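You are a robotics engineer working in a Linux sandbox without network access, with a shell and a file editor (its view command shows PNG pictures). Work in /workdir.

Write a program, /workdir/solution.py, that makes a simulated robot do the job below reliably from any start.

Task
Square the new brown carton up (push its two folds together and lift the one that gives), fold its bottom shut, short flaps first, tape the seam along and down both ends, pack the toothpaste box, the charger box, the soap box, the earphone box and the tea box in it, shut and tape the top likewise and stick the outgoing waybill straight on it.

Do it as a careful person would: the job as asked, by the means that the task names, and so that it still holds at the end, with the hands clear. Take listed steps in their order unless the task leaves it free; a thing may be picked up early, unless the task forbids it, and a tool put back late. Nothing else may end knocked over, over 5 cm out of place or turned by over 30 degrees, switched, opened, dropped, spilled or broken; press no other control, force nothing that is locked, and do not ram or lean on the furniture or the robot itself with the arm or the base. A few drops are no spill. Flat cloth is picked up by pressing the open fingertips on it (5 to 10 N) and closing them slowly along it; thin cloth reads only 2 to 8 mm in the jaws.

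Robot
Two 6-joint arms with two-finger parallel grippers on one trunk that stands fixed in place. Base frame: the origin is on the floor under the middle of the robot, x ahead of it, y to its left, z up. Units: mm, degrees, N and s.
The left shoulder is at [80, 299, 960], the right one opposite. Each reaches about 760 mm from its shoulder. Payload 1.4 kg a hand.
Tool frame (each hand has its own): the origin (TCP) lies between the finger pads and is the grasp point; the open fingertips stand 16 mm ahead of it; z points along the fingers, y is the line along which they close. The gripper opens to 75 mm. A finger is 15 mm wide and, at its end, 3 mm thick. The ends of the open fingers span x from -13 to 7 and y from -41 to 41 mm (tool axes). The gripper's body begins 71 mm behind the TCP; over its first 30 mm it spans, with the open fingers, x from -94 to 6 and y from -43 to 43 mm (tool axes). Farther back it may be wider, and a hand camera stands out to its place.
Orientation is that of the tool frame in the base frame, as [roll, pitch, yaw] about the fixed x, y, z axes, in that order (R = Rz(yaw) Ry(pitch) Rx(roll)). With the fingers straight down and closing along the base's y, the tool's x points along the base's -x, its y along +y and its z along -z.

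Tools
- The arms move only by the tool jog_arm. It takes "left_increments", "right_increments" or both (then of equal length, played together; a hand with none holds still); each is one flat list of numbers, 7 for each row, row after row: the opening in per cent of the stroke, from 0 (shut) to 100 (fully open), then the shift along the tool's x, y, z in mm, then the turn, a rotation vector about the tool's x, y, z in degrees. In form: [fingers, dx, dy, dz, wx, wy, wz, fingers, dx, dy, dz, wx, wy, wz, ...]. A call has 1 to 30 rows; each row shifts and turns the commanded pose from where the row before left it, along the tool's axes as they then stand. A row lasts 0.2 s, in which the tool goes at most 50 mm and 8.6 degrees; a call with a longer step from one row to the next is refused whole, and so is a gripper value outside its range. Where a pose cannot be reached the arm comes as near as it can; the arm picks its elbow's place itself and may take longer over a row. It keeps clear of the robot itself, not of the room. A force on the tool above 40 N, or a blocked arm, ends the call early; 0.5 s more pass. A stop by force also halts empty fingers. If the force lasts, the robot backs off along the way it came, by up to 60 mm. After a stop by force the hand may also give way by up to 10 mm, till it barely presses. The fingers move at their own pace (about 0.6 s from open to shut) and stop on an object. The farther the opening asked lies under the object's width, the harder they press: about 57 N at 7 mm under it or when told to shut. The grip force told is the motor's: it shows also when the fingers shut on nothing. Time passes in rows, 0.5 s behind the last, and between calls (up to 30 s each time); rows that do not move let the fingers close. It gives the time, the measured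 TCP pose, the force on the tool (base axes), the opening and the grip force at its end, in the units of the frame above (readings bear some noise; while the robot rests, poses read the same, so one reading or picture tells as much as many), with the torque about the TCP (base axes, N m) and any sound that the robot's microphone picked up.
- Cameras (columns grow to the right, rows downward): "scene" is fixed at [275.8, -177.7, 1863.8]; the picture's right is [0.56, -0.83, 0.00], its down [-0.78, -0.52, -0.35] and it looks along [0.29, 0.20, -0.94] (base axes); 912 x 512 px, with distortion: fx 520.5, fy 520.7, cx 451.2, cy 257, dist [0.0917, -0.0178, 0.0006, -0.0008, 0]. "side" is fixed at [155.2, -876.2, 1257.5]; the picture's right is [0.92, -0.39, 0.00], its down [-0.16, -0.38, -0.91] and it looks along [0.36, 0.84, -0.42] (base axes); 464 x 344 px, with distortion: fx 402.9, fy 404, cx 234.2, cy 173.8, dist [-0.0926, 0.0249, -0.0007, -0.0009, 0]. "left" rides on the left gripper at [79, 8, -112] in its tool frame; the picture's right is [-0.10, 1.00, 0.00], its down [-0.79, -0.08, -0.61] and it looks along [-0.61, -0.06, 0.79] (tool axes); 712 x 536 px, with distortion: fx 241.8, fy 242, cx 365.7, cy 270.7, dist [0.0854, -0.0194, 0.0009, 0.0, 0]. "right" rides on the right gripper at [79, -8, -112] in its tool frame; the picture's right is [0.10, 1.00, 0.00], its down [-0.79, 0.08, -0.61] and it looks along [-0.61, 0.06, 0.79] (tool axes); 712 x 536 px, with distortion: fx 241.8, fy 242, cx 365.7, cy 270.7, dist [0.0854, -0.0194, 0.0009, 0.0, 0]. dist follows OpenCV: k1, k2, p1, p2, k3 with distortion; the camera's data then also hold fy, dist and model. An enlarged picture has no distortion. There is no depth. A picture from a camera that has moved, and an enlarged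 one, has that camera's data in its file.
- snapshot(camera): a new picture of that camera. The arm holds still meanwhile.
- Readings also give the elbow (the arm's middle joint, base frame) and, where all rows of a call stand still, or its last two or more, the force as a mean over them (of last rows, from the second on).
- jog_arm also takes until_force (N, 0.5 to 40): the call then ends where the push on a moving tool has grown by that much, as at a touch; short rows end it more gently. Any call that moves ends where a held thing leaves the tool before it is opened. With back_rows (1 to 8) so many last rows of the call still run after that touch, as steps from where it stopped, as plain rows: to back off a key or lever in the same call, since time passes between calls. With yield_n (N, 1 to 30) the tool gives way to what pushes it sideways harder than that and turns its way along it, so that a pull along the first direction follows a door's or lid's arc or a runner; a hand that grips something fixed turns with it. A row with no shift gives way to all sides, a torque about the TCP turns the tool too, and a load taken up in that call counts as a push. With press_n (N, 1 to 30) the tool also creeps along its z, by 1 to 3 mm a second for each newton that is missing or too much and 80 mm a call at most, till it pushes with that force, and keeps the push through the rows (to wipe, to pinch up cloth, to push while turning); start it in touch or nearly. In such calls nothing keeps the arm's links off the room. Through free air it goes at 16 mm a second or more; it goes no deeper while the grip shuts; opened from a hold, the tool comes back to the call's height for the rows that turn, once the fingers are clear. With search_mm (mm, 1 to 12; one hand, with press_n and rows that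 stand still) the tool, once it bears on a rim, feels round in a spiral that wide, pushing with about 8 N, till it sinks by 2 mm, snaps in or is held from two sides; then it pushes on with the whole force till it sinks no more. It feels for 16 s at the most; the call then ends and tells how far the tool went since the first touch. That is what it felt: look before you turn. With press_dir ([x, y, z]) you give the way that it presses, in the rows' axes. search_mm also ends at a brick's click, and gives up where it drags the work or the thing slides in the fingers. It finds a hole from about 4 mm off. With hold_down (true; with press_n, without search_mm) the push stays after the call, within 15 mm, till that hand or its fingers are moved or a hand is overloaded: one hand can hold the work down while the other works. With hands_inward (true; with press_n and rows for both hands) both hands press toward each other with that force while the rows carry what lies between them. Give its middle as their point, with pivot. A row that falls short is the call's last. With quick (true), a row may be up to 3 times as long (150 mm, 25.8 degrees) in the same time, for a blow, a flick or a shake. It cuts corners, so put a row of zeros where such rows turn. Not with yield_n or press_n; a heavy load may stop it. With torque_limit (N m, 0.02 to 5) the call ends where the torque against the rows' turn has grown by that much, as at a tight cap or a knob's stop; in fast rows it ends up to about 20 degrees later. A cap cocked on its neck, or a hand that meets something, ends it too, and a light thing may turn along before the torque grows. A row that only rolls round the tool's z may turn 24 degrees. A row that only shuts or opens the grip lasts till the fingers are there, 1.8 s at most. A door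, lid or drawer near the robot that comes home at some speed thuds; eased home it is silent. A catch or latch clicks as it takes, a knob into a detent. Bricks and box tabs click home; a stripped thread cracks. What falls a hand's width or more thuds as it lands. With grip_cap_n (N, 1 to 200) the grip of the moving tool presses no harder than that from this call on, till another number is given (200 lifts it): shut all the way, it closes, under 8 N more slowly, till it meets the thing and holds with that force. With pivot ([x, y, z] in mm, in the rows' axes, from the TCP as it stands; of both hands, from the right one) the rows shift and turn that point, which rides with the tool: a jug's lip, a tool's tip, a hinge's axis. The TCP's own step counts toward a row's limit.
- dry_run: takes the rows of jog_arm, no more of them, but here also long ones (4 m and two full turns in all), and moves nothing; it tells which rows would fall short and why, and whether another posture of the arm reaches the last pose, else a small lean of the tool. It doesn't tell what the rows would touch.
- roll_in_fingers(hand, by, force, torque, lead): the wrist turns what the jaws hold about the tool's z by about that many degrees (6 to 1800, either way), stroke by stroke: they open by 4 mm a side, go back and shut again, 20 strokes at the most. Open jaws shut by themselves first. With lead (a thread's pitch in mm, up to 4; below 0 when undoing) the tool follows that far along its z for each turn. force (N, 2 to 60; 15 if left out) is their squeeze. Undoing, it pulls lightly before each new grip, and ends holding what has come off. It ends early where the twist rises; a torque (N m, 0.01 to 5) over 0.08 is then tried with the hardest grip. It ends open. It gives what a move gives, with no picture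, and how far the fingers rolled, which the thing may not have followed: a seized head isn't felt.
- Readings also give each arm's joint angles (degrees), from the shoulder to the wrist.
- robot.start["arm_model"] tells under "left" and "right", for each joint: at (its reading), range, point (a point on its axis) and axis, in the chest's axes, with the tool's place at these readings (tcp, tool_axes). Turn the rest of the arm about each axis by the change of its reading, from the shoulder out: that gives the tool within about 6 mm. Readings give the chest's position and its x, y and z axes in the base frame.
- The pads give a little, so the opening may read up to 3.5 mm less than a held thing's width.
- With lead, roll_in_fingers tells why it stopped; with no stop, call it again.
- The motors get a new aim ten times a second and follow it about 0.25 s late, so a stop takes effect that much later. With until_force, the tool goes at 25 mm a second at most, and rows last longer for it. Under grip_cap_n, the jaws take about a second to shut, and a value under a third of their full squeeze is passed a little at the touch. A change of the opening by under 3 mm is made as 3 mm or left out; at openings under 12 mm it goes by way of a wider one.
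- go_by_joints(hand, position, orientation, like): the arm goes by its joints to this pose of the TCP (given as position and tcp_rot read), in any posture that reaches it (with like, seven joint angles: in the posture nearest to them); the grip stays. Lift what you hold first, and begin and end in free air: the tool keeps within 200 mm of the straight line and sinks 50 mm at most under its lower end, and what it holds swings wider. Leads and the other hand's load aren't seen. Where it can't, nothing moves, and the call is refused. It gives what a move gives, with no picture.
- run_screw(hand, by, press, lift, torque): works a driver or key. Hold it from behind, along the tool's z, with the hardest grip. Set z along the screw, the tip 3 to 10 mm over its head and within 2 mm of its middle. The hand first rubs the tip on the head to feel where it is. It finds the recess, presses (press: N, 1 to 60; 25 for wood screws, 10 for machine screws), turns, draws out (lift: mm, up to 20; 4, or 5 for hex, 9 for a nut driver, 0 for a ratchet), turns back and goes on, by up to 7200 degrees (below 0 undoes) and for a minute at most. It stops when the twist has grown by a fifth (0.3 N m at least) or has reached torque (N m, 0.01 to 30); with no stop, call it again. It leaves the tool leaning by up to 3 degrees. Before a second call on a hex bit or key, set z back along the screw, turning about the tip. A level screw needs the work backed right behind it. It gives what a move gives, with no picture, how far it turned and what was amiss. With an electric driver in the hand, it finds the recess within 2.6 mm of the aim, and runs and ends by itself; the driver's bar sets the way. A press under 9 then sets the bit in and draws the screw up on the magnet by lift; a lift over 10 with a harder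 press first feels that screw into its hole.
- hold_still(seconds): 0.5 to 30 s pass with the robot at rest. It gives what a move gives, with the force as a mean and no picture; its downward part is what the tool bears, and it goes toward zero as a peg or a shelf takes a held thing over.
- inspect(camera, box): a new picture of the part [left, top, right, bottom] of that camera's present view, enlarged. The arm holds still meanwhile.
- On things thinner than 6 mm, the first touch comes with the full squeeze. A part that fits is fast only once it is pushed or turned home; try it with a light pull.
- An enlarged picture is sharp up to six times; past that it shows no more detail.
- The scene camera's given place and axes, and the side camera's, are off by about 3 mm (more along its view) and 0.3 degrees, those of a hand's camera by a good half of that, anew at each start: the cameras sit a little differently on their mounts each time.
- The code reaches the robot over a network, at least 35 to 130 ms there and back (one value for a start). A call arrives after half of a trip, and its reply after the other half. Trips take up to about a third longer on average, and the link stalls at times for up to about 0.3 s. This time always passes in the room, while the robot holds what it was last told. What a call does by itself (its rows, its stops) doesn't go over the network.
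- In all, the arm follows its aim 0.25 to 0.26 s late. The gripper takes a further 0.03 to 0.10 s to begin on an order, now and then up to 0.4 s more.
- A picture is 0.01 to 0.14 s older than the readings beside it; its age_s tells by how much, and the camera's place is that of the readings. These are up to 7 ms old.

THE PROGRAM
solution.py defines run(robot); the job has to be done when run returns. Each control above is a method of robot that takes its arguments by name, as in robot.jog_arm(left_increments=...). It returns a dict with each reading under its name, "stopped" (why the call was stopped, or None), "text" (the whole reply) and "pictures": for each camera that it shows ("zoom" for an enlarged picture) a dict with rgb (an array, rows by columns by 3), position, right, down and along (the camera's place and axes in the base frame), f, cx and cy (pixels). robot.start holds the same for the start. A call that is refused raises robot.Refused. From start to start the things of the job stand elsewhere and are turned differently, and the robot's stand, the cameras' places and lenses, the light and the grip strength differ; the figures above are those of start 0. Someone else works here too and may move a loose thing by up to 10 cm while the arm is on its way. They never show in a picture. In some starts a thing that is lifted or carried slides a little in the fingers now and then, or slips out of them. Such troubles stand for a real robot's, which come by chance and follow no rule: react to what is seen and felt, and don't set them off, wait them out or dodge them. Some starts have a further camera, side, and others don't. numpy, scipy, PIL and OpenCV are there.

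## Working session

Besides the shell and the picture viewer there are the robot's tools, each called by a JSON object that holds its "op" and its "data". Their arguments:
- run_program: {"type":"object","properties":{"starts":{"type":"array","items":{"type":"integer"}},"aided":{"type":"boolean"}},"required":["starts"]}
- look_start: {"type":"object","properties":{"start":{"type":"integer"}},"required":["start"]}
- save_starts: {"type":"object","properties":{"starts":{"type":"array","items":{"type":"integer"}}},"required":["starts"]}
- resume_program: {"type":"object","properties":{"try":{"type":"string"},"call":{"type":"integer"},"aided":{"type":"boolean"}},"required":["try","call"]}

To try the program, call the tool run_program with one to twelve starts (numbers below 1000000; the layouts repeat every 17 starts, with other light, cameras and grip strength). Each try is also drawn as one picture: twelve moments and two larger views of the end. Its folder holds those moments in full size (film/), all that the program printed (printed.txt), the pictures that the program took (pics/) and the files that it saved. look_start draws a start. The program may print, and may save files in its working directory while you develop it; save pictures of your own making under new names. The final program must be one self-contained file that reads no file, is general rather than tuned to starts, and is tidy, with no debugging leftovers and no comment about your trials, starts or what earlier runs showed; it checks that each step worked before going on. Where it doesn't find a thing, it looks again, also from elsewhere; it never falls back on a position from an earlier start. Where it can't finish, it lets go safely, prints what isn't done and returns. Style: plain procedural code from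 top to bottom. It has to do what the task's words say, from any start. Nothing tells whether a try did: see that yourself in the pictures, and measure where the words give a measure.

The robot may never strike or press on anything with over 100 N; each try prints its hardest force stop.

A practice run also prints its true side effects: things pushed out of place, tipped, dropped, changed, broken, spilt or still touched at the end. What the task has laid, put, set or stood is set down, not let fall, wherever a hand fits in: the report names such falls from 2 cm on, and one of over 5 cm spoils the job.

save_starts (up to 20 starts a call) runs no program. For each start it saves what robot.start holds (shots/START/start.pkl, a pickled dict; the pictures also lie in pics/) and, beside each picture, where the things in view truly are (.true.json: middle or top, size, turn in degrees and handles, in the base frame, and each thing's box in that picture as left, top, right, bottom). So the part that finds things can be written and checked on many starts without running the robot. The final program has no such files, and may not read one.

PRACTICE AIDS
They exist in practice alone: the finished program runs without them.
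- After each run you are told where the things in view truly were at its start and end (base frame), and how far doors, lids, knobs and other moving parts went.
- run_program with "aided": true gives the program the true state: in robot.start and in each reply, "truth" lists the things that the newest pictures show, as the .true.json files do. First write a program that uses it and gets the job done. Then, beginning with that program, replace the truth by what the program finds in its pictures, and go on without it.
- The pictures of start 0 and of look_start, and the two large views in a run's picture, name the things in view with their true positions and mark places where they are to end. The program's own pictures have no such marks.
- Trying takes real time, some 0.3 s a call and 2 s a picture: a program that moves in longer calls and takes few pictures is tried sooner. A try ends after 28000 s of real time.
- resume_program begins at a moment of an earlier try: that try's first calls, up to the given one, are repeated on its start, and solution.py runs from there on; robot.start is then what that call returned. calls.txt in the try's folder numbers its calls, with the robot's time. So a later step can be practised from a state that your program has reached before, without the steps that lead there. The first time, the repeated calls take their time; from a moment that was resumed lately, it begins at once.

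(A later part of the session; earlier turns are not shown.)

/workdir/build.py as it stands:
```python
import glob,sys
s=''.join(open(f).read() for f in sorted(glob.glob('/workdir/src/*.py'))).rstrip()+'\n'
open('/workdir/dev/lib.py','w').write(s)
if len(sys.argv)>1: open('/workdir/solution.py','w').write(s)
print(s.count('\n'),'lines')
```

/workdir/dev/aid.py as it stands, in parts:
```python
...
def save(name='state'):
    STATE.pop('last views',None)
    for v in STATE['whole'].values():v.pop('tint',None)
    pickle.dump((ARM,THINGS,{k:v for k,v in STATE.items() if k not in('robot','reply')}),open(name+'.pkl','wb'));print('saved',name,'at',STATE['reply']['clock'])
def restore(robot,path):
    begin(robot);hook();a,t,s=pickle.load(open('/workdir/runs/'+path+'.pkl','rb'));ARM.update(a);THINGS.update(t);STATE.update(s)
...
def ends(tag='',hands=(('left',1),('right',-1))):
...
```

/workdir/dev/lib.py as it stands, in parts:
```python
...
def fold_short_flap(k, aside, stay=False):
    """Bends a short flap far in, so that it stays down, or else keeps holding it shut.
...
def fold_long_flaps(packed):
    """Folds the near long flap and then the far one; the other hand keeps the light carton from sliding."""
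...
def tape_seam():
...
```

```bash
cd /workdir; cat src/h_flaps.py src/i_pick.py src/j_tape.py
```

```text
# ---------------------------------------------------------------- folding the flaps

FOLDER = ('left', 'right', 'right', 'left')
SHORT_FOLDS = [(0, 0), (15, 4), (35, 7), (65, 8), (90, 8), (108, 8), (122, 8)]
LONG_FOLDS = [(0, 0), (12, 6), (30, 9), (55, 9), (75, 10), (90, 13)]


def on_flap(k, turn, fold, force=0, reach=54, aside=0):
    """The station at which the shut fingers push on a flap that is folded thus."""
    box = STATE['carton']
    frame = box['pose'] @ flap_frame(k, fold, box['corner'])
    return eased(FOLDER[k], on_face(frame, turn, (aside, reach))), -force * (box['pose'] @ flap_frame(k, fold))[:3, 1]


def best_pair(what, ways, scores, gap):
    """Of each hand's ways, the two that score best together without the hands meeting."""
    rights = np.argsort(-scores['right'])[:40]
    pairs, joint = [], []
    for left in np.argsort(-scores['left'])[:12]:
        other = as_obstacle('left', posture('left', ways['left'][left]), gap)
        apart = rate('right', ways['right'][rights], [], gap, None, other) + 10
        pairs += [(left, right) for right in rights]
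        joint += list(np.minimum(np.minimum(apart, scores['right'][rights]), scores['left'][left]) + 0.1 * scores['left'][left])
    return dict(zip(HANDS, choose(what, pairs, joint)))


def folding_ways(k, turns, folds, aside=0):
    """The poses with which a hand, turned in each of these ways, takes a flap through these angles, and their scores."""
    box, hand = STATE['carton'], FOLDER[k]
    frames = [box['pose'] @ flap_frame(k, fold, box['corner']) for fold in folds]
    ways = eased(hand, [[on_face(frame, turn, (aside, 54)) for frame in frames] for turn in turns])
    states = [surroundings('carton') + panels(with_folds(box, [k], max(fold, 0))) for fold in folds]
    return ways, np.min([rate(hand, ways[:, j:j + 1], state, 0) for j, state in enumerate(states)], 0)


def pinching_ways(hand, k, s):
    """The ways in which a hand can come down on a standing flap and pinch it at s along its crease, and their scores."""
    box = STATE['carton']
    frame = box['pose'] @ flap_frame(k, box['flaps'][k], box['corner'])
    grips = [frame @ pose([s, BOARD / 2, 56], rot(Y, slant) @ axes(-Z, flip * Y)) for slant in range(-45, 46, 15) for flip in (1, -1)]
    ways = np.array([[lifted(hand, 60, T), T] for T in grips])
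    return ways, rate(hand, ways, surroundings('carton') + panels(box)[4:6], 45)


def off_flap(k, turn, last, aside=0):
    """The stations by which the fingers let a flap spring back and leave it."""
    return [on_flap(k, turn, last - 20, 4, aside=aside), on_flap(k, turn, 0.55 * last, aside=aside),
            lifted(FOLDER[k], 35, on_flap(k, turn, 0.3 * last, aside=aside)[0])]


def fold_short_flap(k, aside, stay=False):
    """Bends a short flap far in, so that it stays down, or else keeps holding it shut.
    The other hand holds the near long flap, so the push squares the carton rather than flattening it."""
    box, hand = STATE['carton'], FOLDER[k]
    holder, side = other_hand(hand), SIDE[hand]
    turns = [lean(seam_heading(box) + 180 * (k == 0) + side * off, tilt, side * (off + spin))
             for off in range(-30, 121, 15) for tilt in (8, 15, 22, 30, 38) for spin in range(-45, 31, 15)]
    ways, scores = {}, {}
    ways[hand], scores[hand] = folding_ways(k, turns, (-22, 40, 95) if stay else (-22, 40, 90, 145), aside)
    ways[holder], scores[holder] = pinching_ways(holder, 2, -70 * side)
    if stay:
        sweep = [panels(with_folds(box, [2], fold))[6] for fold in (30, 60, 90)]
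        scores[hand] = np.minimum(scores[hand], rate(hand, ways[hand][:, 2:], sweep, 0) + 10)
    best = best_pair('fold a short flap', ways, scores, 20)
    turn, (above, pinch) = turns[best[hand]], ways[holder][best[holder]]
    bring({hand: ways[hand][best[hand]][0], holder: above}, {hand: 0, holder: 60})
    if carton_moved():
        return fold_short_flap(k, aside, stay)
    follow(12, **{holder: pinch})
    settle(holder)
    fingers(5, **{holder: 0})
    report('pinched %.1f' % finger_gap(holder))
    pushes = [on_flap(k, turn, *station, aside=aside) for station in (SHORT_FOLDS[:4] + [(98, 11)] if stay else SHORT_FOLDS)]
    for push in pushes:
        follow(10, **{hand: push, holder: (pinch, -push[1] * [1, 1, 0] - 3 * Z)})
        report('short')
    if not stay:
        wait(12)
        follow(12, **{hand: off_flap(k, turn, 122, aside), holder: pinch})
    follow(**{holder: pinch})
    fingers(4, **{holder: 60})
    follow(15, **{holder: above})
    STATE['carton'] = with_folds({**box, 'corner': np.clip(box['corner'], 88, 92)}, [k], 90)
    if not stay:
        for hand in HANDS:
            park(hand)
        find_carton()
    report('short rest')


def fold_long_flaps(packed):
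    """Folds the near long flap and then the far one; the other hand keeps the light carton from sliding."""
    box, seam = STATE['carton'], seam_heading(STATE['carton'])
    near = box['pose'][:3, 1]
    turns = {hand: [lean(seam + 90 * SIDE[hand] + off, tilt, spin) for off in range(-90, 91, 15) for tilt in (30, 40, 50, 60)
                    for spin in range(-60, 61, 30)] for hand in HANDS}
    ways, scores = {}, {}
    for hand, k in (('left', 3), ('right', 2)):
        ways[hand], scores[hand] = folding_ways(k, turns[hand], (-20, 40, 90))
    turn = {hand: turns[hand][k] for hand, k in best_pair('fold the long flaps', ways, scores, 0).items()}
    if packed:
        travel('right', on_flap(2, turn['right'], -20)[0], surroundings(), 0)
        settle('right')
        anchor = [(ARM['left']['aim'], 0.5 * force * cos(fold) * near - 13 * Z) for fold, force in LONG_FOLDS]
    else:
        bring({'left': on_flap(3, turn['left'], -20)[0], 'right': on_flap(2, turn['right'], -20)[0]}, 0)
        if carton_moved():
            return fold_long_flaps(packed)
        anchor = [on_flap(3, turn['left'], 0, force * cos(fold), 16) for fold, force in LONG_FOLDS]
    for a, station in zip(anchor, LONG_FOLDS):
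        follow(10, left=a, right=on_flap(2, turn['right'], *station))
        report('near %d' % station[0])
    STATE['carton'] = with_folds(box, [2], 90)
    if packed:
        follow(15, left=[ARM['left']['aim'], lifted('left', 60)])
        travel('left', on_flap(3, turn['left'], -20)[0], surroundings())
    else:
        follow(15, left=[shift(*-12 * near) @ ARM['left']['aim'], on_flap(3, turn['left'], -15)])
    settle('left')
    for fold, force in LONG_FOLDS:
        follow(10, left=on_flap(3, turn['left'], fold, force), right=(ARM['right']['aim'], -0.7 * force * cos(fold) * near - 15 * Z))
        report('far %d' % fold)
    wait(10)
    follow(12, left=off_flap(3, turn['left'], 90), right=off_flap(2, turn['right'], 90))
    STATE['carton'] = with_folds(box, (2, 3), 53)
    for hand in HANDS:
        park(hand)
    find_carton((2, 3), corner=4)
    report('long rest')


# ---------------------------------------------------------------- picking and placing

def find_near(name, views, reach):
    """Looks for a thing round its known place. Tells how far it has moved, or None if it is not seen."""
    old = THINGS[name]
    yaw = heading(old[:3, 0])
    score, T = search(name, views, old[:2, 3], (reach, reach), yaw + np.arange(-40, 41, 8) if name in ('gun', 'feeder') else yaw + np.arange(-90, 90, 9))
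    print('  near', name, round(score, 2), (T[:2, 3] - old[:2, 3]).round(), round(wrap(heading(T[:3, 0]) - yaw)))
    if score < 0.3:
        return None
    THINGS[name] = sharpen(SHAPES[name], T, views)
    return np.linalg.norm(THINGS[name][:2, 3] - old[:2, 3]) + abs(wrap(heading(THINGS[name][:3, 0]) - yaw))


def find_thing(name, hand):
    """Finds a thing exactly with a hand's camera, looking again from elsewhere while it is not seen."""
    views = []
    for choice in range(4):
        middle = corners(bulk(name, THINGS[name])).mean((0, 1))
        views += look_from(hand, middle, (260, 300, 340), surroundings(), choice)
        if find_near(name, views + [look('scene')] * (choice > 0), 130 + 40 * choice) is not None:
            return
    fail(f'the {name} is not to be seen')


def held_balls(name, grip):
    """Balls, in the tool's frame, that fill a thing held thus."""
    balls = []
    for middle, _, half in bulk(name, np.eye(4)):
        radius = min(half[1], half[2]) + 2
        counts = np.ceil(half[:2] / radius).astype(int)
        xs, ys = (np.linspace(-1, 1, count) * max(side - radius, 0) for count, side in zip(counts, half))
        balls += [(*xf(inv(grip), middle + [x, y, 0]), radius) for x in xs for y in ys]
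    return np.array(balls)


def pick(hand, name, best_grip, opening=100):
    """Takes a thing by the grip that suits where it lies, and lifts it. Gives that grip, in the thing's frame."""
    width = SHAPES[name][0]['size'][1]
    for _ in range(4):
        find_thing(name, hand)
        grip = best_grip()
        travel(hand, shift(z=85) @ THINGS[name] @ grip, surroundings(), opening)
        known = THINGS[name]
        if (find_near(name, [look(hand), look('scene')], 130) or 0) > 25:
            continue
        THINGS[name] = known
        follow(15, **{hand: shift(z=45) @ known @ grip})
        settle(hand)
        follow(10, **{hand: known @ grip})
        settle(hand)
        fingers(5, **{hand: 0})
        print('  gap', finger_gap(hand), off_aim(hand).round(1))
        if abs(finger_gap(hand) + 1.5 - width) < 5:
            weight, centre = WEIGHTS[name]
            ARM[hand].update(held=held_balls(name, grip), weight=[(weight * Z, xf(inv(grip), centre))])
            del THINGS[name]
            follow(12, **{hand: shift(z=70) @ known @ grip})
            return grip
        fingers(4, **{hand: opening})
        follow(15, **{hand: shift(z=85) @ known @ grip})
    fail(f'the {name} cannot be gripped')


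def let_go(hand, opening):
    ARM[hand].update(held=None, weight=[], point=TIP, trim=np.zeros(6))
    send({hand: [command(hand, ARM[hand]['q'])] * 2})
    fingers(4, **{hand: opening})


def put(hand, name, T, grip):
    """Sets the held thing down on the table at T."""
    travel(hand, shift(z=45) @ T @ grip, surroundings())
    settle(hand)
    follow(8, **{hand: T @ grip})
    let_go(hand, 90)
    THINGS[name] = T
    follow(15, **{hand: shift(z=85) @ T @ grip})


# ---------------------------------------------------------------- taping

ROLLER = np.array([230.0, -34, 28])
TAPE_WAY = [(-160, -50, 0), (-125, 0, 0), (-100, 12, 3), (-30, 12, 20), (40, 12, 35), (110, 12, 50), (137, -10, 54), (126, -68, 54), (126, -68, 30)]


def gun_grip(slant, reverse):
    """On the handle, as near to the roll as the fingers' sloping backs allow."""
    along = 42 if reverse else min(42, 23 + slant)
    return pose([along, 0, 25 if reverse else 30], rot(Y, -slant) @ lean(spin=180 * reverse))


def carrying_grip(*places):
    slants = range(40, 0, -5)
    scores = rate('right', [[up @ T @ gun_grip(slant, False) for T in places for up in (np.eye(4), shift(z=85))] for slant in slants],
                  surroundings('gun'), 60)
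    return gun_grip(choose('take the gun', slants, np.minimum(scores, 12)), False)


def gun_at(s, z, tilt):
    """The gun with its roller at s along the seam and z over the lid, its handle tilted forward from upright."""
    return STATE['carton']['pose'] @ placed([s, 5, z + LID], rot(Y, tilt) @ np.array([-Z, -X, Y]).T, ROLLER)


def gun_stand():
    """A free place where the gun can be put with one grip and taken with the reverse one, which taping needs."""
    site = work_site()
    box = [block([*site[:2], TABLE], site[2], [LENGTH + 50, WIDTH + 50, 10])]
    places = [pose([x, y, TABLE], rot(Z, yaw)) for x in range(220, 561, 20) for y in range(-480, -139, 20)
              for yaw in (*range(-110, -39, 10), *range(40, 111, 10))]
    grips = [carrying_grip(THINGS['gun']), gun_grip(0, True), gun_grip(20, True)]
    scores = np.minimum(20, rate('right', [[up @ T @ grip for grip in grips for up in (np.eye(4), shift(z=85))] for T in places], surroundings('gun'), 60))
    for k in np.flatnonzero(scores > -2):
        blocks = bulk('gun', places[k])
        x, y, _ = corners(blocks).reshape(-1, 3).T
        others = box + bulk('feeder', THINGS['feeder'])
        scores[k] = min(scores[k], apart(blocks, others), x.min() - STATE['front'] + 20, y.min() - THINGS['feeder'][1, 3] + 80)
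        scores[k] += 0.1 * min(apart(blocks, box), 60)
    return choose('turn the gun', places, scores)


def move_gun(goal):
    grip = pick('right', 'gun', lambda: carrying_grip(THINGS['gun'], goal), 90)
    put('right', 'gun', goal, grip)


def take_gun():
    """Takes the gun from its stand in the reverse grip."""
    def best_grip():
        grips = [gun_grip(slant, True) for slant in range(0, 26, 5)]
        return choose('hold the gun', grips, np.minimum(
            rate('right', [[THINGS['gun'] @ grip] for grip in grips], surroundings('gun'), 60) + 15,
            rate('right', [[gun_at(*at) @ grip for at in TAPE_WAY] for grip in grips], ROOM + STATE['walls'], 22)))

    grip = pick('right', 'gun', best_grip, 90)
    ARM['right']['point'] = xf(inv(grip), ROLLER)
    return grip


def hold_seam():
    """Presses both long flaps shut with the left hand's open fingers."""
    C = STATE['carton']['pose']

    def above(tilt, height):
        return C @ placed([45, 0, LID + 5 + height], lean(180, tilt), TIP)

    tilts = (30, 35, 40, 45)
    tilt = choose('hold the seam', tilts, rate('left', [[above(t, 0), above(t, 60)] for t in tilts], surroundings('carton'), 55) + np.array(tilts) / 2)
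    travel('left', above(tilt, 60), surroundings(), 70)
    settle('left')
    if carton_moved():
        return hold_seam()
    follow(8, left=[(above(tilt, 30), -8 * Z), (above(tilt, 0), -18 * Z)])
    STATE['carton'] = with_folds(STATE['carton'], (2, 3), 90)
    report('held')


def hold_lid(grip):
    """Moves the left hand to the lid's far edge, out of the gun's way, and holds the carton down there."""
    C = STATE['carton']['pose']
    other = as_obstacle('right', posture('right', np.array([gun_at(*at) @ grip for at in TAPE_WAY[3:]])), 22, ARM['right']['held'])
    places = [C @ placed([s, -66, LID + 3], lean(towards, tilt, spin), TIP) for s in (-20, 20, 60)
              for towards in range(60, 151, 15) for tilt in (25, 35, 45) for spin in range(-180, 180, 30)]
    T = choose('hold the lid', places, rate('left', [[T, shift(z=45) @ T] for T in places], surroundings('carton'), 0, None, other))
    follow(10, left=[ARM['left']['aim'], lifted('left', 60)])
    travel('left', shift(z=45) @ T, surroundings(), 0)
    settle('left')
    follow(8, left=[T, (T, -14 * Z)])


def lay_tape(grip):
    """Rolls the tape up the right end, along the seam and down the left end, and cuts it."""
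    C = STATE['carton']['pose']

    def roll(s, z, tilt, inward=0, down=0, gain=0.7):
        force = C[:3, :3] @ [inward, 0, -down]
        follow(8, 3, right=(gun_at(s, z, tilt) @ grip, force), left=(ARM['left']['aim'], ARM['left']['force'] * Z - 0.5 * force * [1, 1, 0]))
        trim('right', unit(force) if force.any() else None, gain)
        s, side, z = xf(inv(C) @ where('right'), ARM['right']['point'])
        print('  roll', np.round([s, side, z - LID]), round(tilt), *[h[6:] for h in STATE['heard']]); STATE['heard'].clear()
        return s, z - LID

    travel('right', gun_at(-165, -50, 0) @ grip, surroundings())
    settle('right')
    roll(-140, -50, 0)
    roll(-125, -50, 0, 2)
    wall = roll(-123, -50, 0, 5)[0]
    for z, push in ((-32, 5), (-14, 4), (0, 2.5), (8, 2), (14, 2), (20, 2), (26, 2)):
        s, height = roll(wall, z, 0, push, gain=0.5)
        if s > wall + 7:
            break
    s = max(s, wall + 20)
    roll(s, height, 2, gain=0)
    roll(s + 3, 15, 3, down=4, gain=0.5)
    top = roll(s + 6, 15, 4, down=8, gain=0.5)[1]
    for s in np.arange(s + 26, -29, 22):
        top = roll(s, top, (s + 115) / 5, down=8)[1]
    report('first part')
    hold_lid(grip)
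    for s in np.linspace(s, 95, 6)[1:]:
        top = roll(s, top, (s + 115) / 4.3, down=8)[1]
    report('second part')
    save('edge')
    roll(108, top, 52, down=5, gain=0.5)
    roll(114, top, 52, down=1, gain=0.3)
    for s, z in ((128, top), (137, 0), (137, -12), (128, -14)):
        roll(s, z, 54, gain=0.4)
    roll(125, -14, 54, -2, gain=0.4)
    wall = roll(124, -14, 54, -5, gain=0.4)[0]
    for z in (-28, -42, -56, -68):
        wall = roll(wall, z, 54, -5, gain=0.6)[0]
    report('far wall')
    for tilt in range(48, 23, -6):
        roll(wall, -68, tilt, -5, gain=0.3)
    roll(wall, -68, tilt)
    roll(wall + 40, -60, 35)
    follow(10, left=[ARM['left']['aim'], lifted('left', 60)])
    report('cut')


def tape_seam():
    grip = take_gun()
    hold_seam()
    STATE['gun'] = grip
    save('gun')
    lay_tape(grip)
    park('left')
    put('right', 'gun', STATE['stand'], grip)
    park('right')
    find_carton(corner=3)
    report('taped')
```

```bash
cd /workdir; cat src/d_see.py src/e_find.py
```

```text
# ---------------------------------------------------------------- pictures

CAMERA_AT = np.array([79.0, 0, -112])
TABLE_GREEN = np.array([-0.19, -0.17])
SIGHT = unit(np.array([-0.26, 0, 1]))


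def take_view(camera, picture):
    place = pose(picture['position'], np.array([picture['right'], picture['down'], picture['along']]).T)
    lens = np.array([[picture['f'], 0, picture['cx']], [0, picture.get('fy', picture['f']), picture['cy']], [0, 0, 1]])
    view = dict(camera=camera, rgb=picture['rgb'], lens=lens, dist=np.array(picture.get('dist', np.zeros(5)), float), place=place,
                arms=[as_obstacle(hand, joints(hand), finger_gap(hand), ARM[hand]['held']) for hand in HANDS if hand != camera])
    if camera in HANDS:
        view.update(q=joints(camera), gap=finger_gap(camera), place=inv(reading(camera)) @ place)
    return view


def look(camera, point=None, radius=200):
    """A new picture; enlarged about a point, if one is given."""
    robot, whole = STATE['robot'], STATE['whole'].get(camera)
    if camera in HANDS:
        wait(0.6)
    if point is not None and whole is not None:
        whole = {**whole, 'q': joints(camera)} if camera in HANDS else whole
        size = np.array(whole['rgb'].shape[1::-1])
        half = radius * whole['lens'][0, 0] / np.linalg.norm(view_pose(whole)[:3, 3] - point) * size / size[1]
        middle = np.clip(project(whole, point)[0], half, size - half)
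        if (half < size / 2).all():
            box = np.r_[middle - half, middle + half].astype(int).tolist()
            return take_view(camera, note(robot.inspect(camera=camera, box=box))['pictures']['zoom'])
    STATE['whole'][camera] = take_view(camera, note(robot.snapshot(camera=camera))['pictures'][camera])
    return STATE['whole'][camera]


def view_pose(view):
    if view['camera'] in HANDS:
        return tool_pose(view['camera'], view['q']) @ pose(ARM[view['camera']]['errors'][9:]) @ view['place']
    error = STATE['scene error']
    return pose(view['place'][:3, 3] + error[:3], from_vector(error[3:]) @ view['place'][:3, :3])


def project(view, points):
    """The pixels at which points are seen; far outside the picture for those that lie beside or behind the camera."""
    x, y, z = xf(inv(view_pose(view)), np.reshape(points, (-1, 3))).T
    ahead = z > 0.5 * np.hypot(x, y)
    x, y = x / np.where(ahead, z, 1e9), y / np.where(ahead, z, 1e9)
    r, (k1, k2, p1, p2, _) = x * x + y * y, view['dist']
    grow = 1 + k1 * r + k2 * r * r
    flat = np.c_[x * grow + 2 * p1 * x * y + p2 * (r + 2 * x * x), y * grow + 2 * p2 * x * y + p1 * (r + 2 * y * y), np.ones(len(x))]
    return np.where(ahead[:, None], flat @ view['lens'][:2].T, -1e4)


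def sight_lines(view, pixels):
    """The directions, in the camera's axes, in which these pixels look."""
    if len(pixels) == 0:
        return np.zeros((0, 3))
    flat = cv2.undistortPoints(np.array(pixels, float).reshape(-1, 1, 2), view['lens'], view['dist'])[:, 0]
    return unit(np.c_[flat, np.ones(len(flat))])


def on_plane(view, pixels, height):
    T = view_pose(view)
    rays = sight_lines(view, pixels) @ T[:3, :3].T
    return T[:3, 3] + rays * (height - T[2, 3]) / np.minimum(rays[:, 2:], -1e-3)


def sample(view, image, points, outside=0):
    """What an image that goes with this view shows at points in space, laid out in rows and columns."""
    pixels = project(view, points).reshape(points.shape[:2] + (2,)).astype('f4')
    return cv2.remap(image.astype('f4'), pixels, None, cv2.INTER_LINEAR, borderValue=(outside,) * 3)


def grid(frame, xs, ys):
    return xf(frame, np.stack(np.meshgrid(xs, ys, [0.0], indexing='ij'), -1)[:, :, 0])


def tint(view):
    """For each pixel, how much redder, bluer and brighter it is than the table, as logarithms."""
    if 'tint' not in view:
        red, green, blue = np.log(cv2.GaussianBlur(view['rgb'].astype('f4'), (0, 0), 0.8) + 4).transpose(2, 0, 1)
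        colour = np.dstack([red - green, blue - green, green])
        if view['camera'] not in STATE['table colour']:
            seen = sample(view, colour, grid(shift(z=TABLE), np.arange(330, 620, 6), np.arange(-500, 500, 6))).reshape(-1, 3)
            seen = seen[(seen[:, 2] > 3.9) & (np.abs(seen[:, :2] - TABLE_GREEN).max(1) < 0.14)]
            alike = (np.abs(seen[::8, None, :2] - seen[:, :2]).max(2) < 0.025)
            STATE['table colour'][view['camera']] = np.median(seen[alike[np.argmax(alike.sum(1))]], 0)
        view['tint'] = (colour - STATE['table colour'][view['camera']]).transpose(2, 0, 1)
    return view['tint']


def is_table(view, within=0.11):
    red, blue, light = tint(view)
    return (np.hypot(red, blue) < within) & (light > -1.1)


def is_brown(view):
    red, blue, light = tint(view)
    return (red > 0.18) & (blue < -0.08) & (np.abs(red - blue - 0.58) < 0.25) & (light > -1.6)


def grow(mask, by):
    """Widens a mask by so many pixels, or narrows it."""
    disc = cv2.getStructuringElement(cv2.MORPH_ELLIPSE, (2 * abs(by) + 1,) * 2)
    return (cv2.dilate if by > 0 else cv2.erode)(mask.astype('u1'), disc) > 0


def patches(mask, least):
    """The connected parts of a mask that have at least so many pixels, the largest first."""
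    _, labels, stats, _ = cv2.connectedComponentsWithStats(mask.astype('u1'), connectivity=4)
    return [labels == k for k in 1 + np.argsort(-stats[1:, 4]) if stats[k, 4] >= least]


def outline(view, inside, thing, most=160):
    """Sight lines along the border of `inside`, where it runs between the thing and the bare table."""
    border = grow(inside, 1) & ~grow(inside, -1) & grow(grow(is_table(view), -1), 4) & grow(thing, 3)
    pixels = np.argwhere(border)[:, ::-1]
    return view, sight_lines(view, np.random.default_rng(0).permutation(pixels)[:most])


def ray_gaps(outlines, blocks):
    """By how much each sight line misses the blocks; below zero, how deep it runs through them."""
    places = [view_pose(view) for view, _ in outlines]
    origins = np.concatenate([np.tile(T[:3, 3], (len(lines), 1)) for T, (_, lines) in zip(places, outlines)])
    rays = np.concatenate([lines @ T[:3, :3].T for T, (_, lines) in zip(places, outlines)])
    middles, turns, halves = map(np.array, zip(*blocks))
    along, one, two = rays @ turns, [1, 2, 0], [2, 0, 1]
    reach = halves[:, None, one] * np.abs(along[..., two]) + halves[:, None, two] * np.abs(along[..., one])
    gaps = np.abs(np.cross((origins - middles[:, None]) @ turns, along)) - reach
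    return (gaps / np.sqrt(np.maximum(1 - along ** 2, 1e-6))).max(2).min(0)


def fit(gaps, guess, leeway, scales=(12, 4, 1.5)):
    """The values near the guess that make the gaps small, outliers aside, and the gaps that remain."""
    guess, leeway = np.array(guess, float), np.array(leeway, float)

    def errors(change, scale):
        miss = gaps(guess + change * leeway) / scale
        return np.r_[np.sign(miss) * np.sqrt(np.log1p(miss ** 2)) / 3, change]

    change = np.zeros(len(guess))
    for scale in scales:
        change = least_squares(errors, change, args=(scale,), ftol=1e-3, xtol=1e-3, max_nfev=15).x
    return guess + change * leeway, gaps(guess + change * leeway)


def viewpoints(hand, target, distances, blocks):
    """Hand poses, and their postures, that show the target from these distances."""
    turns = [lean(towards, tilt, towards - yaw) for towards in range(-180, 180, 30) for tilt in range(0, 61, 15)
             for yaw in range(-90, 91, 30) if tilt or not towards]
    poses = np.array([placed(target - distance * turn @ SIGHT, turn, CAMERA_AT) for turn in turns for distance in distances])
    poses = poses[(margin(posture(hand, poses)) > 10) & (poses[:, 0] @ np.r_[CAMERA_AT, 1] > min(target[0] - 90, 230))]
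    if len(poses):
        poses = poses[clearance(hand, posture(hand, poses), blocks, 75, ARM[hand]['held'], other_arm(hand)) > 30]
    return poses, posture(hand, poses)


# ---------------------------------------------------------------- finding the things

def flat_carton(x, y, seam):
    return set_down(carton(np.eye(4), 2.0), (x, y), rot(Z, seam) @ rot(X, -90))


def carton_outline(view, box, leeway):
    """The outline of the brown patches that lie where the carton is expected."""
    expected = np.zeros(view['rgb'].shape[:2], 'u1')
    for middle, turn, half in panels(box):
        pixels = project(view, middle + (CUBE * (half + leeway)) @ turn.T)
        if (pixels[:, 0] > -1e4).all():
            cv2.fillConvexPoly(expected, cv2.convexHull(pixels.astype('i4')), 1)
    return outline(view, tint(view)[0] - tint(view)[1] > 0.28, is_brown(view) & (expected > 0))


def spot_flat_carton(view):
    """Where the large brown sheet lies, and the heading of its length."""
    points = grid(shift(z=TABLE + 8), np.arange(100, 800, 4), np.arange(-450, 450, 4))
    brown = grow(grow(grow(sample(view, is_brown(view), points) > 0.5, 2), -14), 12)
    for patch in patches(brown, 2500)[:1]:
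        (x, y), (a, b), angle = cv2.minAreaRect(points[patch][:, :2].astype('f4'))
        spot = [x, y, (angle + 45) % 90 + 45]
        seen = [carton_outline(view, flat_carton(*spot), 50)]
        spot, gaps = fit(lambda p: ray_gaps(seen, panels(flat_carton(*p))), spot, [50, 50, 10], (25, 8, 3))
        if (np.abs(gaps) < 4).sum() > 70:
            return spot
    return None


def seam_heading(box):
    return heading(box['pose'][:3, 0])


def fit_carton(views, flaps, corner, leeway):
    """The carton that best explains its outline in these views, and the share of the outline that it explains."""
    box = STATE['carton']
    tilt = rot(Z, -seam_heading(box)) @ box['pose'][:3, :3]
    seen = [carton_outline(view, box, leeway + 30) for view in views]

    def model(values):
        return set_down(with_folds({**box, 'corner': values[3]}, flaps, values[4:]), values[:2], rot(Z, values[2]) @ tilt)

    best = 0, box
    for offset in ((0, 0), (1, 0), (0, 1), (-1, 0), (0, -1)):
        if best[0] < 0.88 and sum(len(lines) for _, lines in seen) > 40:
            guess = np.r_[box['pose'][:2, 3] + leeway * np.array(offset), seam_heading(box), box['corner'], box['flaps'][list(flaps)]]
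            values, gaps = fit(lambda p: ray_gaps(seen, panels(model(p))), guess,
                               np.r_[leeway, leeway, leeway / 3, corner, [15] * len(flaps)], (20, 7, 2.5))
            best = max(best, (np.mean(np.abs(gaps) < 3), model(values)), key=lambda found: found[0])
    return best


def find_carton(flaps=(), corner=1.0, leeway=30):
    """Corrects the carton's place, its corner angle and these flaps; while they do not fit its outline, looks from elsewhere too."""
    middle = STATE['carton']['pose'][:3, 3]
    for attempt, hands in enumerate(((), (), ('left',), HANDS)):
        views = []
        for hand in hands:
            views += look_from(hand, middle, (380, 420, 460), surroundings() + [block(middle, 0, [420, 420, 260])], attempt)
            park(hand)
        share, box = fit_carton(views + [look('scene', middle, 280 + 30 * attempt)], flaps, corner, leeway + 35 * attempt)
        print('  found', box['pose'][:2, 3].round(), round(seam_heading(box), 1), round(box['corner'], 1), box['flaps'].round(), round(share, 2))
        if share > 0.8 - 0.07 * attempt:
            STATE['carton'] = box
            return
    fail('the carton is not to be seen as it should stand')


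def carton_moved():
    """Tells whether the carton's outline has left its known place; if so, finds it again with the arms away."""
    box = STATE['carton']
    seen = carton_outline(look('scene', box['pose'][:3, 3], 280), box, 110)
    if len(seen[1]) < 25 or np.mean(np.abs(ray_gaps([seen], panels(box))) < 6) > 0.6:
        return False
    for hand in HANDS:
        follow(**{hand: shift(z=40) @ ARM[hand]['aim']})
        park(hand)
    find_carton(leeway=110)
    return True


def unhidden(view, points):
    """How much a view counts at each point: nothing where an arm is in the way, little where it looks askew."""
    T = view_pose(view)
    rays = unit(points - T[:3, 3])
    clear = np.ones(view['rgb'].shape[:2], 'u1')
    for middles, radii in view['arms']:
        sizes = (radii + 10) * view['lens'][0, 0] / np.linalg.norm(middles - T[:3, 3], axis=1)
        for pixel, size in zip(project(view, middles).astype(int).tolist(), sizes):
            cv2.circle(clear, pixel, int(size), 0, -1)
    weight = sample(view, clear, points) * rays[..., 2] ** 4
    if view['camera'] in HANDS:
        x, y, z = np.moveaxis(rays @ (T @ inv(view['place']))[:3, :3], -1, 0)
        between = (np.abs(y) < (view['gap'] / 2 - 6) / 160 * np.hypot(x, z)) & (x > -1.3 * z)
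        weight *= (x > -0.55 * z) | (np.abs(y) > (view['gap'] / 2 + 24) / 72 * np.abs(x)) | between
    else:
        weight *= points[..., 0] > 190
    return weight


def likeness(views, points, colour):
    """How much the views agree that this colour is seen at each point."""
    total, weights = 0, 0.05
    for view in views:
        weight = unhidden(view, points)
        seen = cv2.GaussianBlur(sample(view, tint(view).transpose(1, 2, 0), points), (0, 0), 1.2)
        spread = np.array([0.07, 0.06, 0.45]) + 0.3 * np.abs(colour)
        total, weights = total + weight * np.exp(-(((seen - colour) / spread) ** 2).sum(2) / 2), weights + weight
    return total / weights


def covers(part, points, margin=0):
    x, y = np.moveaxis(np.abs(points[..., :2] - part['at']), -1, 0)
    length, width = np.array(part['size'][:2]) / 2 + margin
    return np.hypot(x, y) < length if part.get('round') else (x < length) & (y < width)


def search(name, views, middle, reach, yaws=range(-90, 90, 10)):
    """Where a thing's colours are seen best with bare table round them, and how well."""
    parts, span = SHAPES[name], 4 * (max(abs(part['at'][0]) + part['size'][0] // 2 for part in SHAPES[name]) // 4 + 7)
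    xs, ys = (np.arange(m - r - span, m + r + span, 4.0) for m, r in zip(middle, reach))
    maps = [likeness(views, grid(shift(z=TABLE + part['size'][2]), xs, ys), part['colour']) for part in parts]
    maps.append(likeness(views, grid(shift(z=TABLE + 15), xs, ys), np.zeros(3)))
    best, inner = (-1, None), int(span // 4)
    for yaw in yaws:
        local = grid(pose(np.zeros(3), rot(Z, -yaw)), *[np.arange(-span, span + 1, 4)] * 2)
        masks = [covers(part, local, -4) & ~np.any([covers(top, local) for top in parts[k + 1:]] + [local[..., 2] > 0], 0)
                 for k, part in enumerate(parts)]
        masks.append(np.any([covers(part, local, 24) for part in parts], 0) & ~np.any([covers(part, local, 8) for part in parts], 0))
        means = [cv2.filter2D(image, -1, mask / mask.sum())[inner:-inner, inner:-inner] for image, mask in zip(maps, masks)]
        score = np.prod(np.maximum(means, 0), 0) ** (1 / len(means))
        i, j = np.unravel_index(np.argmax(score), score.shape)
        if score[i, j] > best[0]:
            best = score[i, j], pose([xs[i + inner], ys[j + inner], TABLE], rot(Z, yaw))
    return best


def rim(part):
    """Points along the edge of a part's top, and the directions that lead outward there."""
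< truncated lines 299-305 >
...], 12, 0)
        points = np.array([out * far / 2 + t * along * wide for out, along, far, wide in sides for t in np.linspace(-0.44, 0.44, 12)])
    return points + [*part['at'], height], outward


def sharpen(parts, T, views):
    """Shifts and turns a pose until the edges of the parts' tops lie on the edges in the pictures."""
    points, outward = map(np.concatenate, zip(*map(rim, parts)))
    weights = [unhidden(view, xf(T, points)[None]) for view in views]
    for step, turn in ((2.5, 3), (1.2, 1.5), (0.5, 0.6)):
        tries = [T @ pose([step * x, step * y, 0], rot(Z, turn * w)) for x in range(-3, 4) for y in range(-3, 4) for w in range(-3, 4)]
        sides = [np.array([xf(M, points + s * (0.7 + 0.7 * step) * outward) for M in tries]) for s in (-1, 1)]
        score = 0
        for view, weight in zip(views, weights):
            if weight.mean() > 0.3 * max(map(np.mean, weights)):
                inside, outside = (sample(view, tint(view).transpose(1, 2, 0), side) for side in sides)
                score = score + (np.tanh(np.linalg.norm((inside - outside) * [3, 3, 1], axis=2)) * weight).sum(1)
        T = tries[int(np.argmax(score))]
    return T


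def unknown_things(near):
    """What the arms keep clear of while they do not know what stands on the table."""
    return ROOM + [ANYTHING, block([near + 500, 0, TABLE], 0, [500, 3000, 560]),
                   block([500, 650, 1000], 0, [1500, 300, 1000]), block([100, 500, 1021], 0, [300, 110, 50])]


def calibrate(views, spot):
    """Finds the errors of the arms and of the scene camera with which all views agree on the flat carton."""
    def gaps(values):
        STATE['scene error'], ARM['left']['errors'], ARM['right']['errors'] = np.split(values[3:], [6, 18])
        return ray_gaps(seen, panels(flat_carton(*values[:3])))

    start = np.r_[spot, np.zeros(30)]
    leeway = np.r_[30, 30, 5, [3] * 3, [0.3] * 3, ([1.0] * 6 + [2.5] * 3 + [2, 2, 3]) * 2]
    seen = [carton_outline(view, flat_carton(*spot), 45) for view in views]
    values, left = fit(gaps, start, leeway, (25, 8, 3, 1.5))
    if np.median(np.abs(left)) > 3:
        fail('the cameras do not agree on where the carton lies')
    for hand in HANDS:
        ARM[hand]['aim'] = tool_pose(hand, ARM[hand]['q'])
    return values[:3]


def find_room(views):
    """Finds the table's front edge, the wall with the door on the left, and the card that stands behind the carton."""
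    xs, ys = np.arange(100, 1100, 4), np.arange(-500, 700, 4)
    points = grid(shift(z=TABLE), xs, ys)
    bare = likeness(views, points, np.zeros(3)) > 0.3
    front = xs[np.argmax(bare.sum(1) > 40)]
    left = ys[::-1][np.argmax(bare[(xs > front) & (xs < front + 600)].sum(0)[::-1] > 25)]
    STATE.update(front=front, left=left)
    STATE['walls'] = [block([500, left + 150, 1000], 0, [1500, 300, 1000]), block([front - 130, left, 1021], 0, [260, 120, 50])]
    x, y = STATE['carton']['pose'][:2, 3]
    solid = grow(grow(~bare & (points[..., 0] > x + 200) & (np.abs(points[..., 1] - y) < 420), -12), 12)
    foot = np.c_[xs[np.argmax(solid, 0)], ys][solid.any(0)]
    near, slope = np.median(foot[np.abs(foot[:, 1] - y) < 100, 0]), 0
    (near, slope), gaps = fit(lambda p: foot[:, 0] - p[0] - p[1] * (foot[:, 1] - y), [near, slope], [100, 0.3], (20, 6))
    foot = foot[np.abs(gaps) < 15]
    card = pose(np.r_[(foot[0] + foot[-1]) / 2, TABLE], rot(Z, -np.degrees(np.arctan(slope))) @ rot(Y, 30))
    STATE['walls'].append((xf(card, [50, 0, 170]), card[:3, :3], np.array([50, np.linalg.norm(foot[-1] - foot[0]) / 2 + 10, 170])))


def tour(hand, middle, blocks):
    """Pictures of the flat carton from postures that differ as much as they can."""
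    poses, q = viewpoints(hand, middle, (280, 330, 400), blocks)
    chosen = [int(np.argmax(margin(q)))]
    for _ in range(6):
        chosen.append(int(np.argmax(np.linalg.norm((q[:, None] - q[chosen]) * [2, 1.5, 1.5, 1, 1, 0.6], axis=2).min(1))))
    views = []
    for k in sorted(chosen, key=lambda k: q[k, 5]):
        travel(hand, poses[k], blocks)
        views.append(look(hand))
    return views


def look_from(hand, target, distances, blocks, choice=0):
    """A picture of the target from as straight above as the arm easily gets, or from a lesser choice of place."""
    poses, q = viewpoints(hand, target, distances, blocks)
    if len(poses) == 0:
        return []
    steep = -(poses[:, :3, :3] @ SIGHT)[:, 2]
    order = np.argsort(np.abs(q - ARM[hand]['q']).max(1) / 300 - steep - np.minimum(margin(q), 25) / 200)
    travel(hand, poses[order[7 * choice % len(order)]], blocks)
    return [look(hand)]


def look_round(views):
    """Adds pictures from the hands of those parts of the table that the arms hid from the scene camera."""
    x = STATE['carton']['pose'][0, 3]
    points = grid(shift(z=TABLE + 35), np.arange(STATE['front'] - 20, x + 260, 10), np.arange(-540, STATE['left'] - 30, 10))
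    tried = np.zeros(points.shape[:2], bool)
    for _ in range(7):
        unseen = (np.max([unhidden(view, points) for view in views], 0) < 0.5) & ~tried
        depth = cv2.distanceTransform(np.pad(unseen, 1).astype('u1'), cv2.DIST_L2, 3)[1:-1, 1:-1]
        if depth.max() < 2.9:
            break
        target = points.reshape(-1, 3)[np.argmax(depth)]
        tried |= np.linalg.norm(points - target, axis=2) < 50
        views += look_from(HANDS[int(target[1] < 0)], target, (340, 290), ROOM + STATE['walls'] + [ANYTHING])


def survey():
    """Calibrates arms and cameras on the flat carton, and finds everything on the table."""
    for hand in HANDS:
        travel(hand, PARKED[hand], unknown_things(330), 100)
    for _ in range(3):
        whole = look('scene')
        spot = spot_flat_carton(whole)
        if spot is not None:
            break
    else:
        fail('the flat carton is not to be seen')
    blocks, middle = unknown_things(spot[0]), np.r_[spot[:2], TABLE]
    close, wide = [look('scene', middle, 240)], [whole]
    for hand in HANDS:
        close += tour(hand, middle, blocks)
        travel(hand, PARKED[hand], blocks)
    STATE['carton'] = flat_carton(*calibrate(close, spot))
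    find_room(wide + close)
    look_round(wide)
    find_room(wide + close)
    for name in SHAPES:
        score, T = search(name, wide, (500, 0), (340, 660))
        print(name, round(score, 2))
        if score > 0.25:
            THINGS[name] = sharpen(SHAPES[name], T, wide)
    for hand in HANDS:
        park(hand)
    STATE['views'] = close, wide
```

```bash
cd /workdir; python3 build.py; cat > solution.py <<'EOF'
import sys; sys.path.insert(0,'/workdir/dev')
from aid import *
def run(robot):
    restore(robot,'070_start0/stood')
    fold_short_flap(1,25); fold_short_flap(0,-25); save('shorts'); fold_long_flaps(False); save('folded'); tape_seam(); save('taped'); ends()
EOF
```

```text
1639 lines
```

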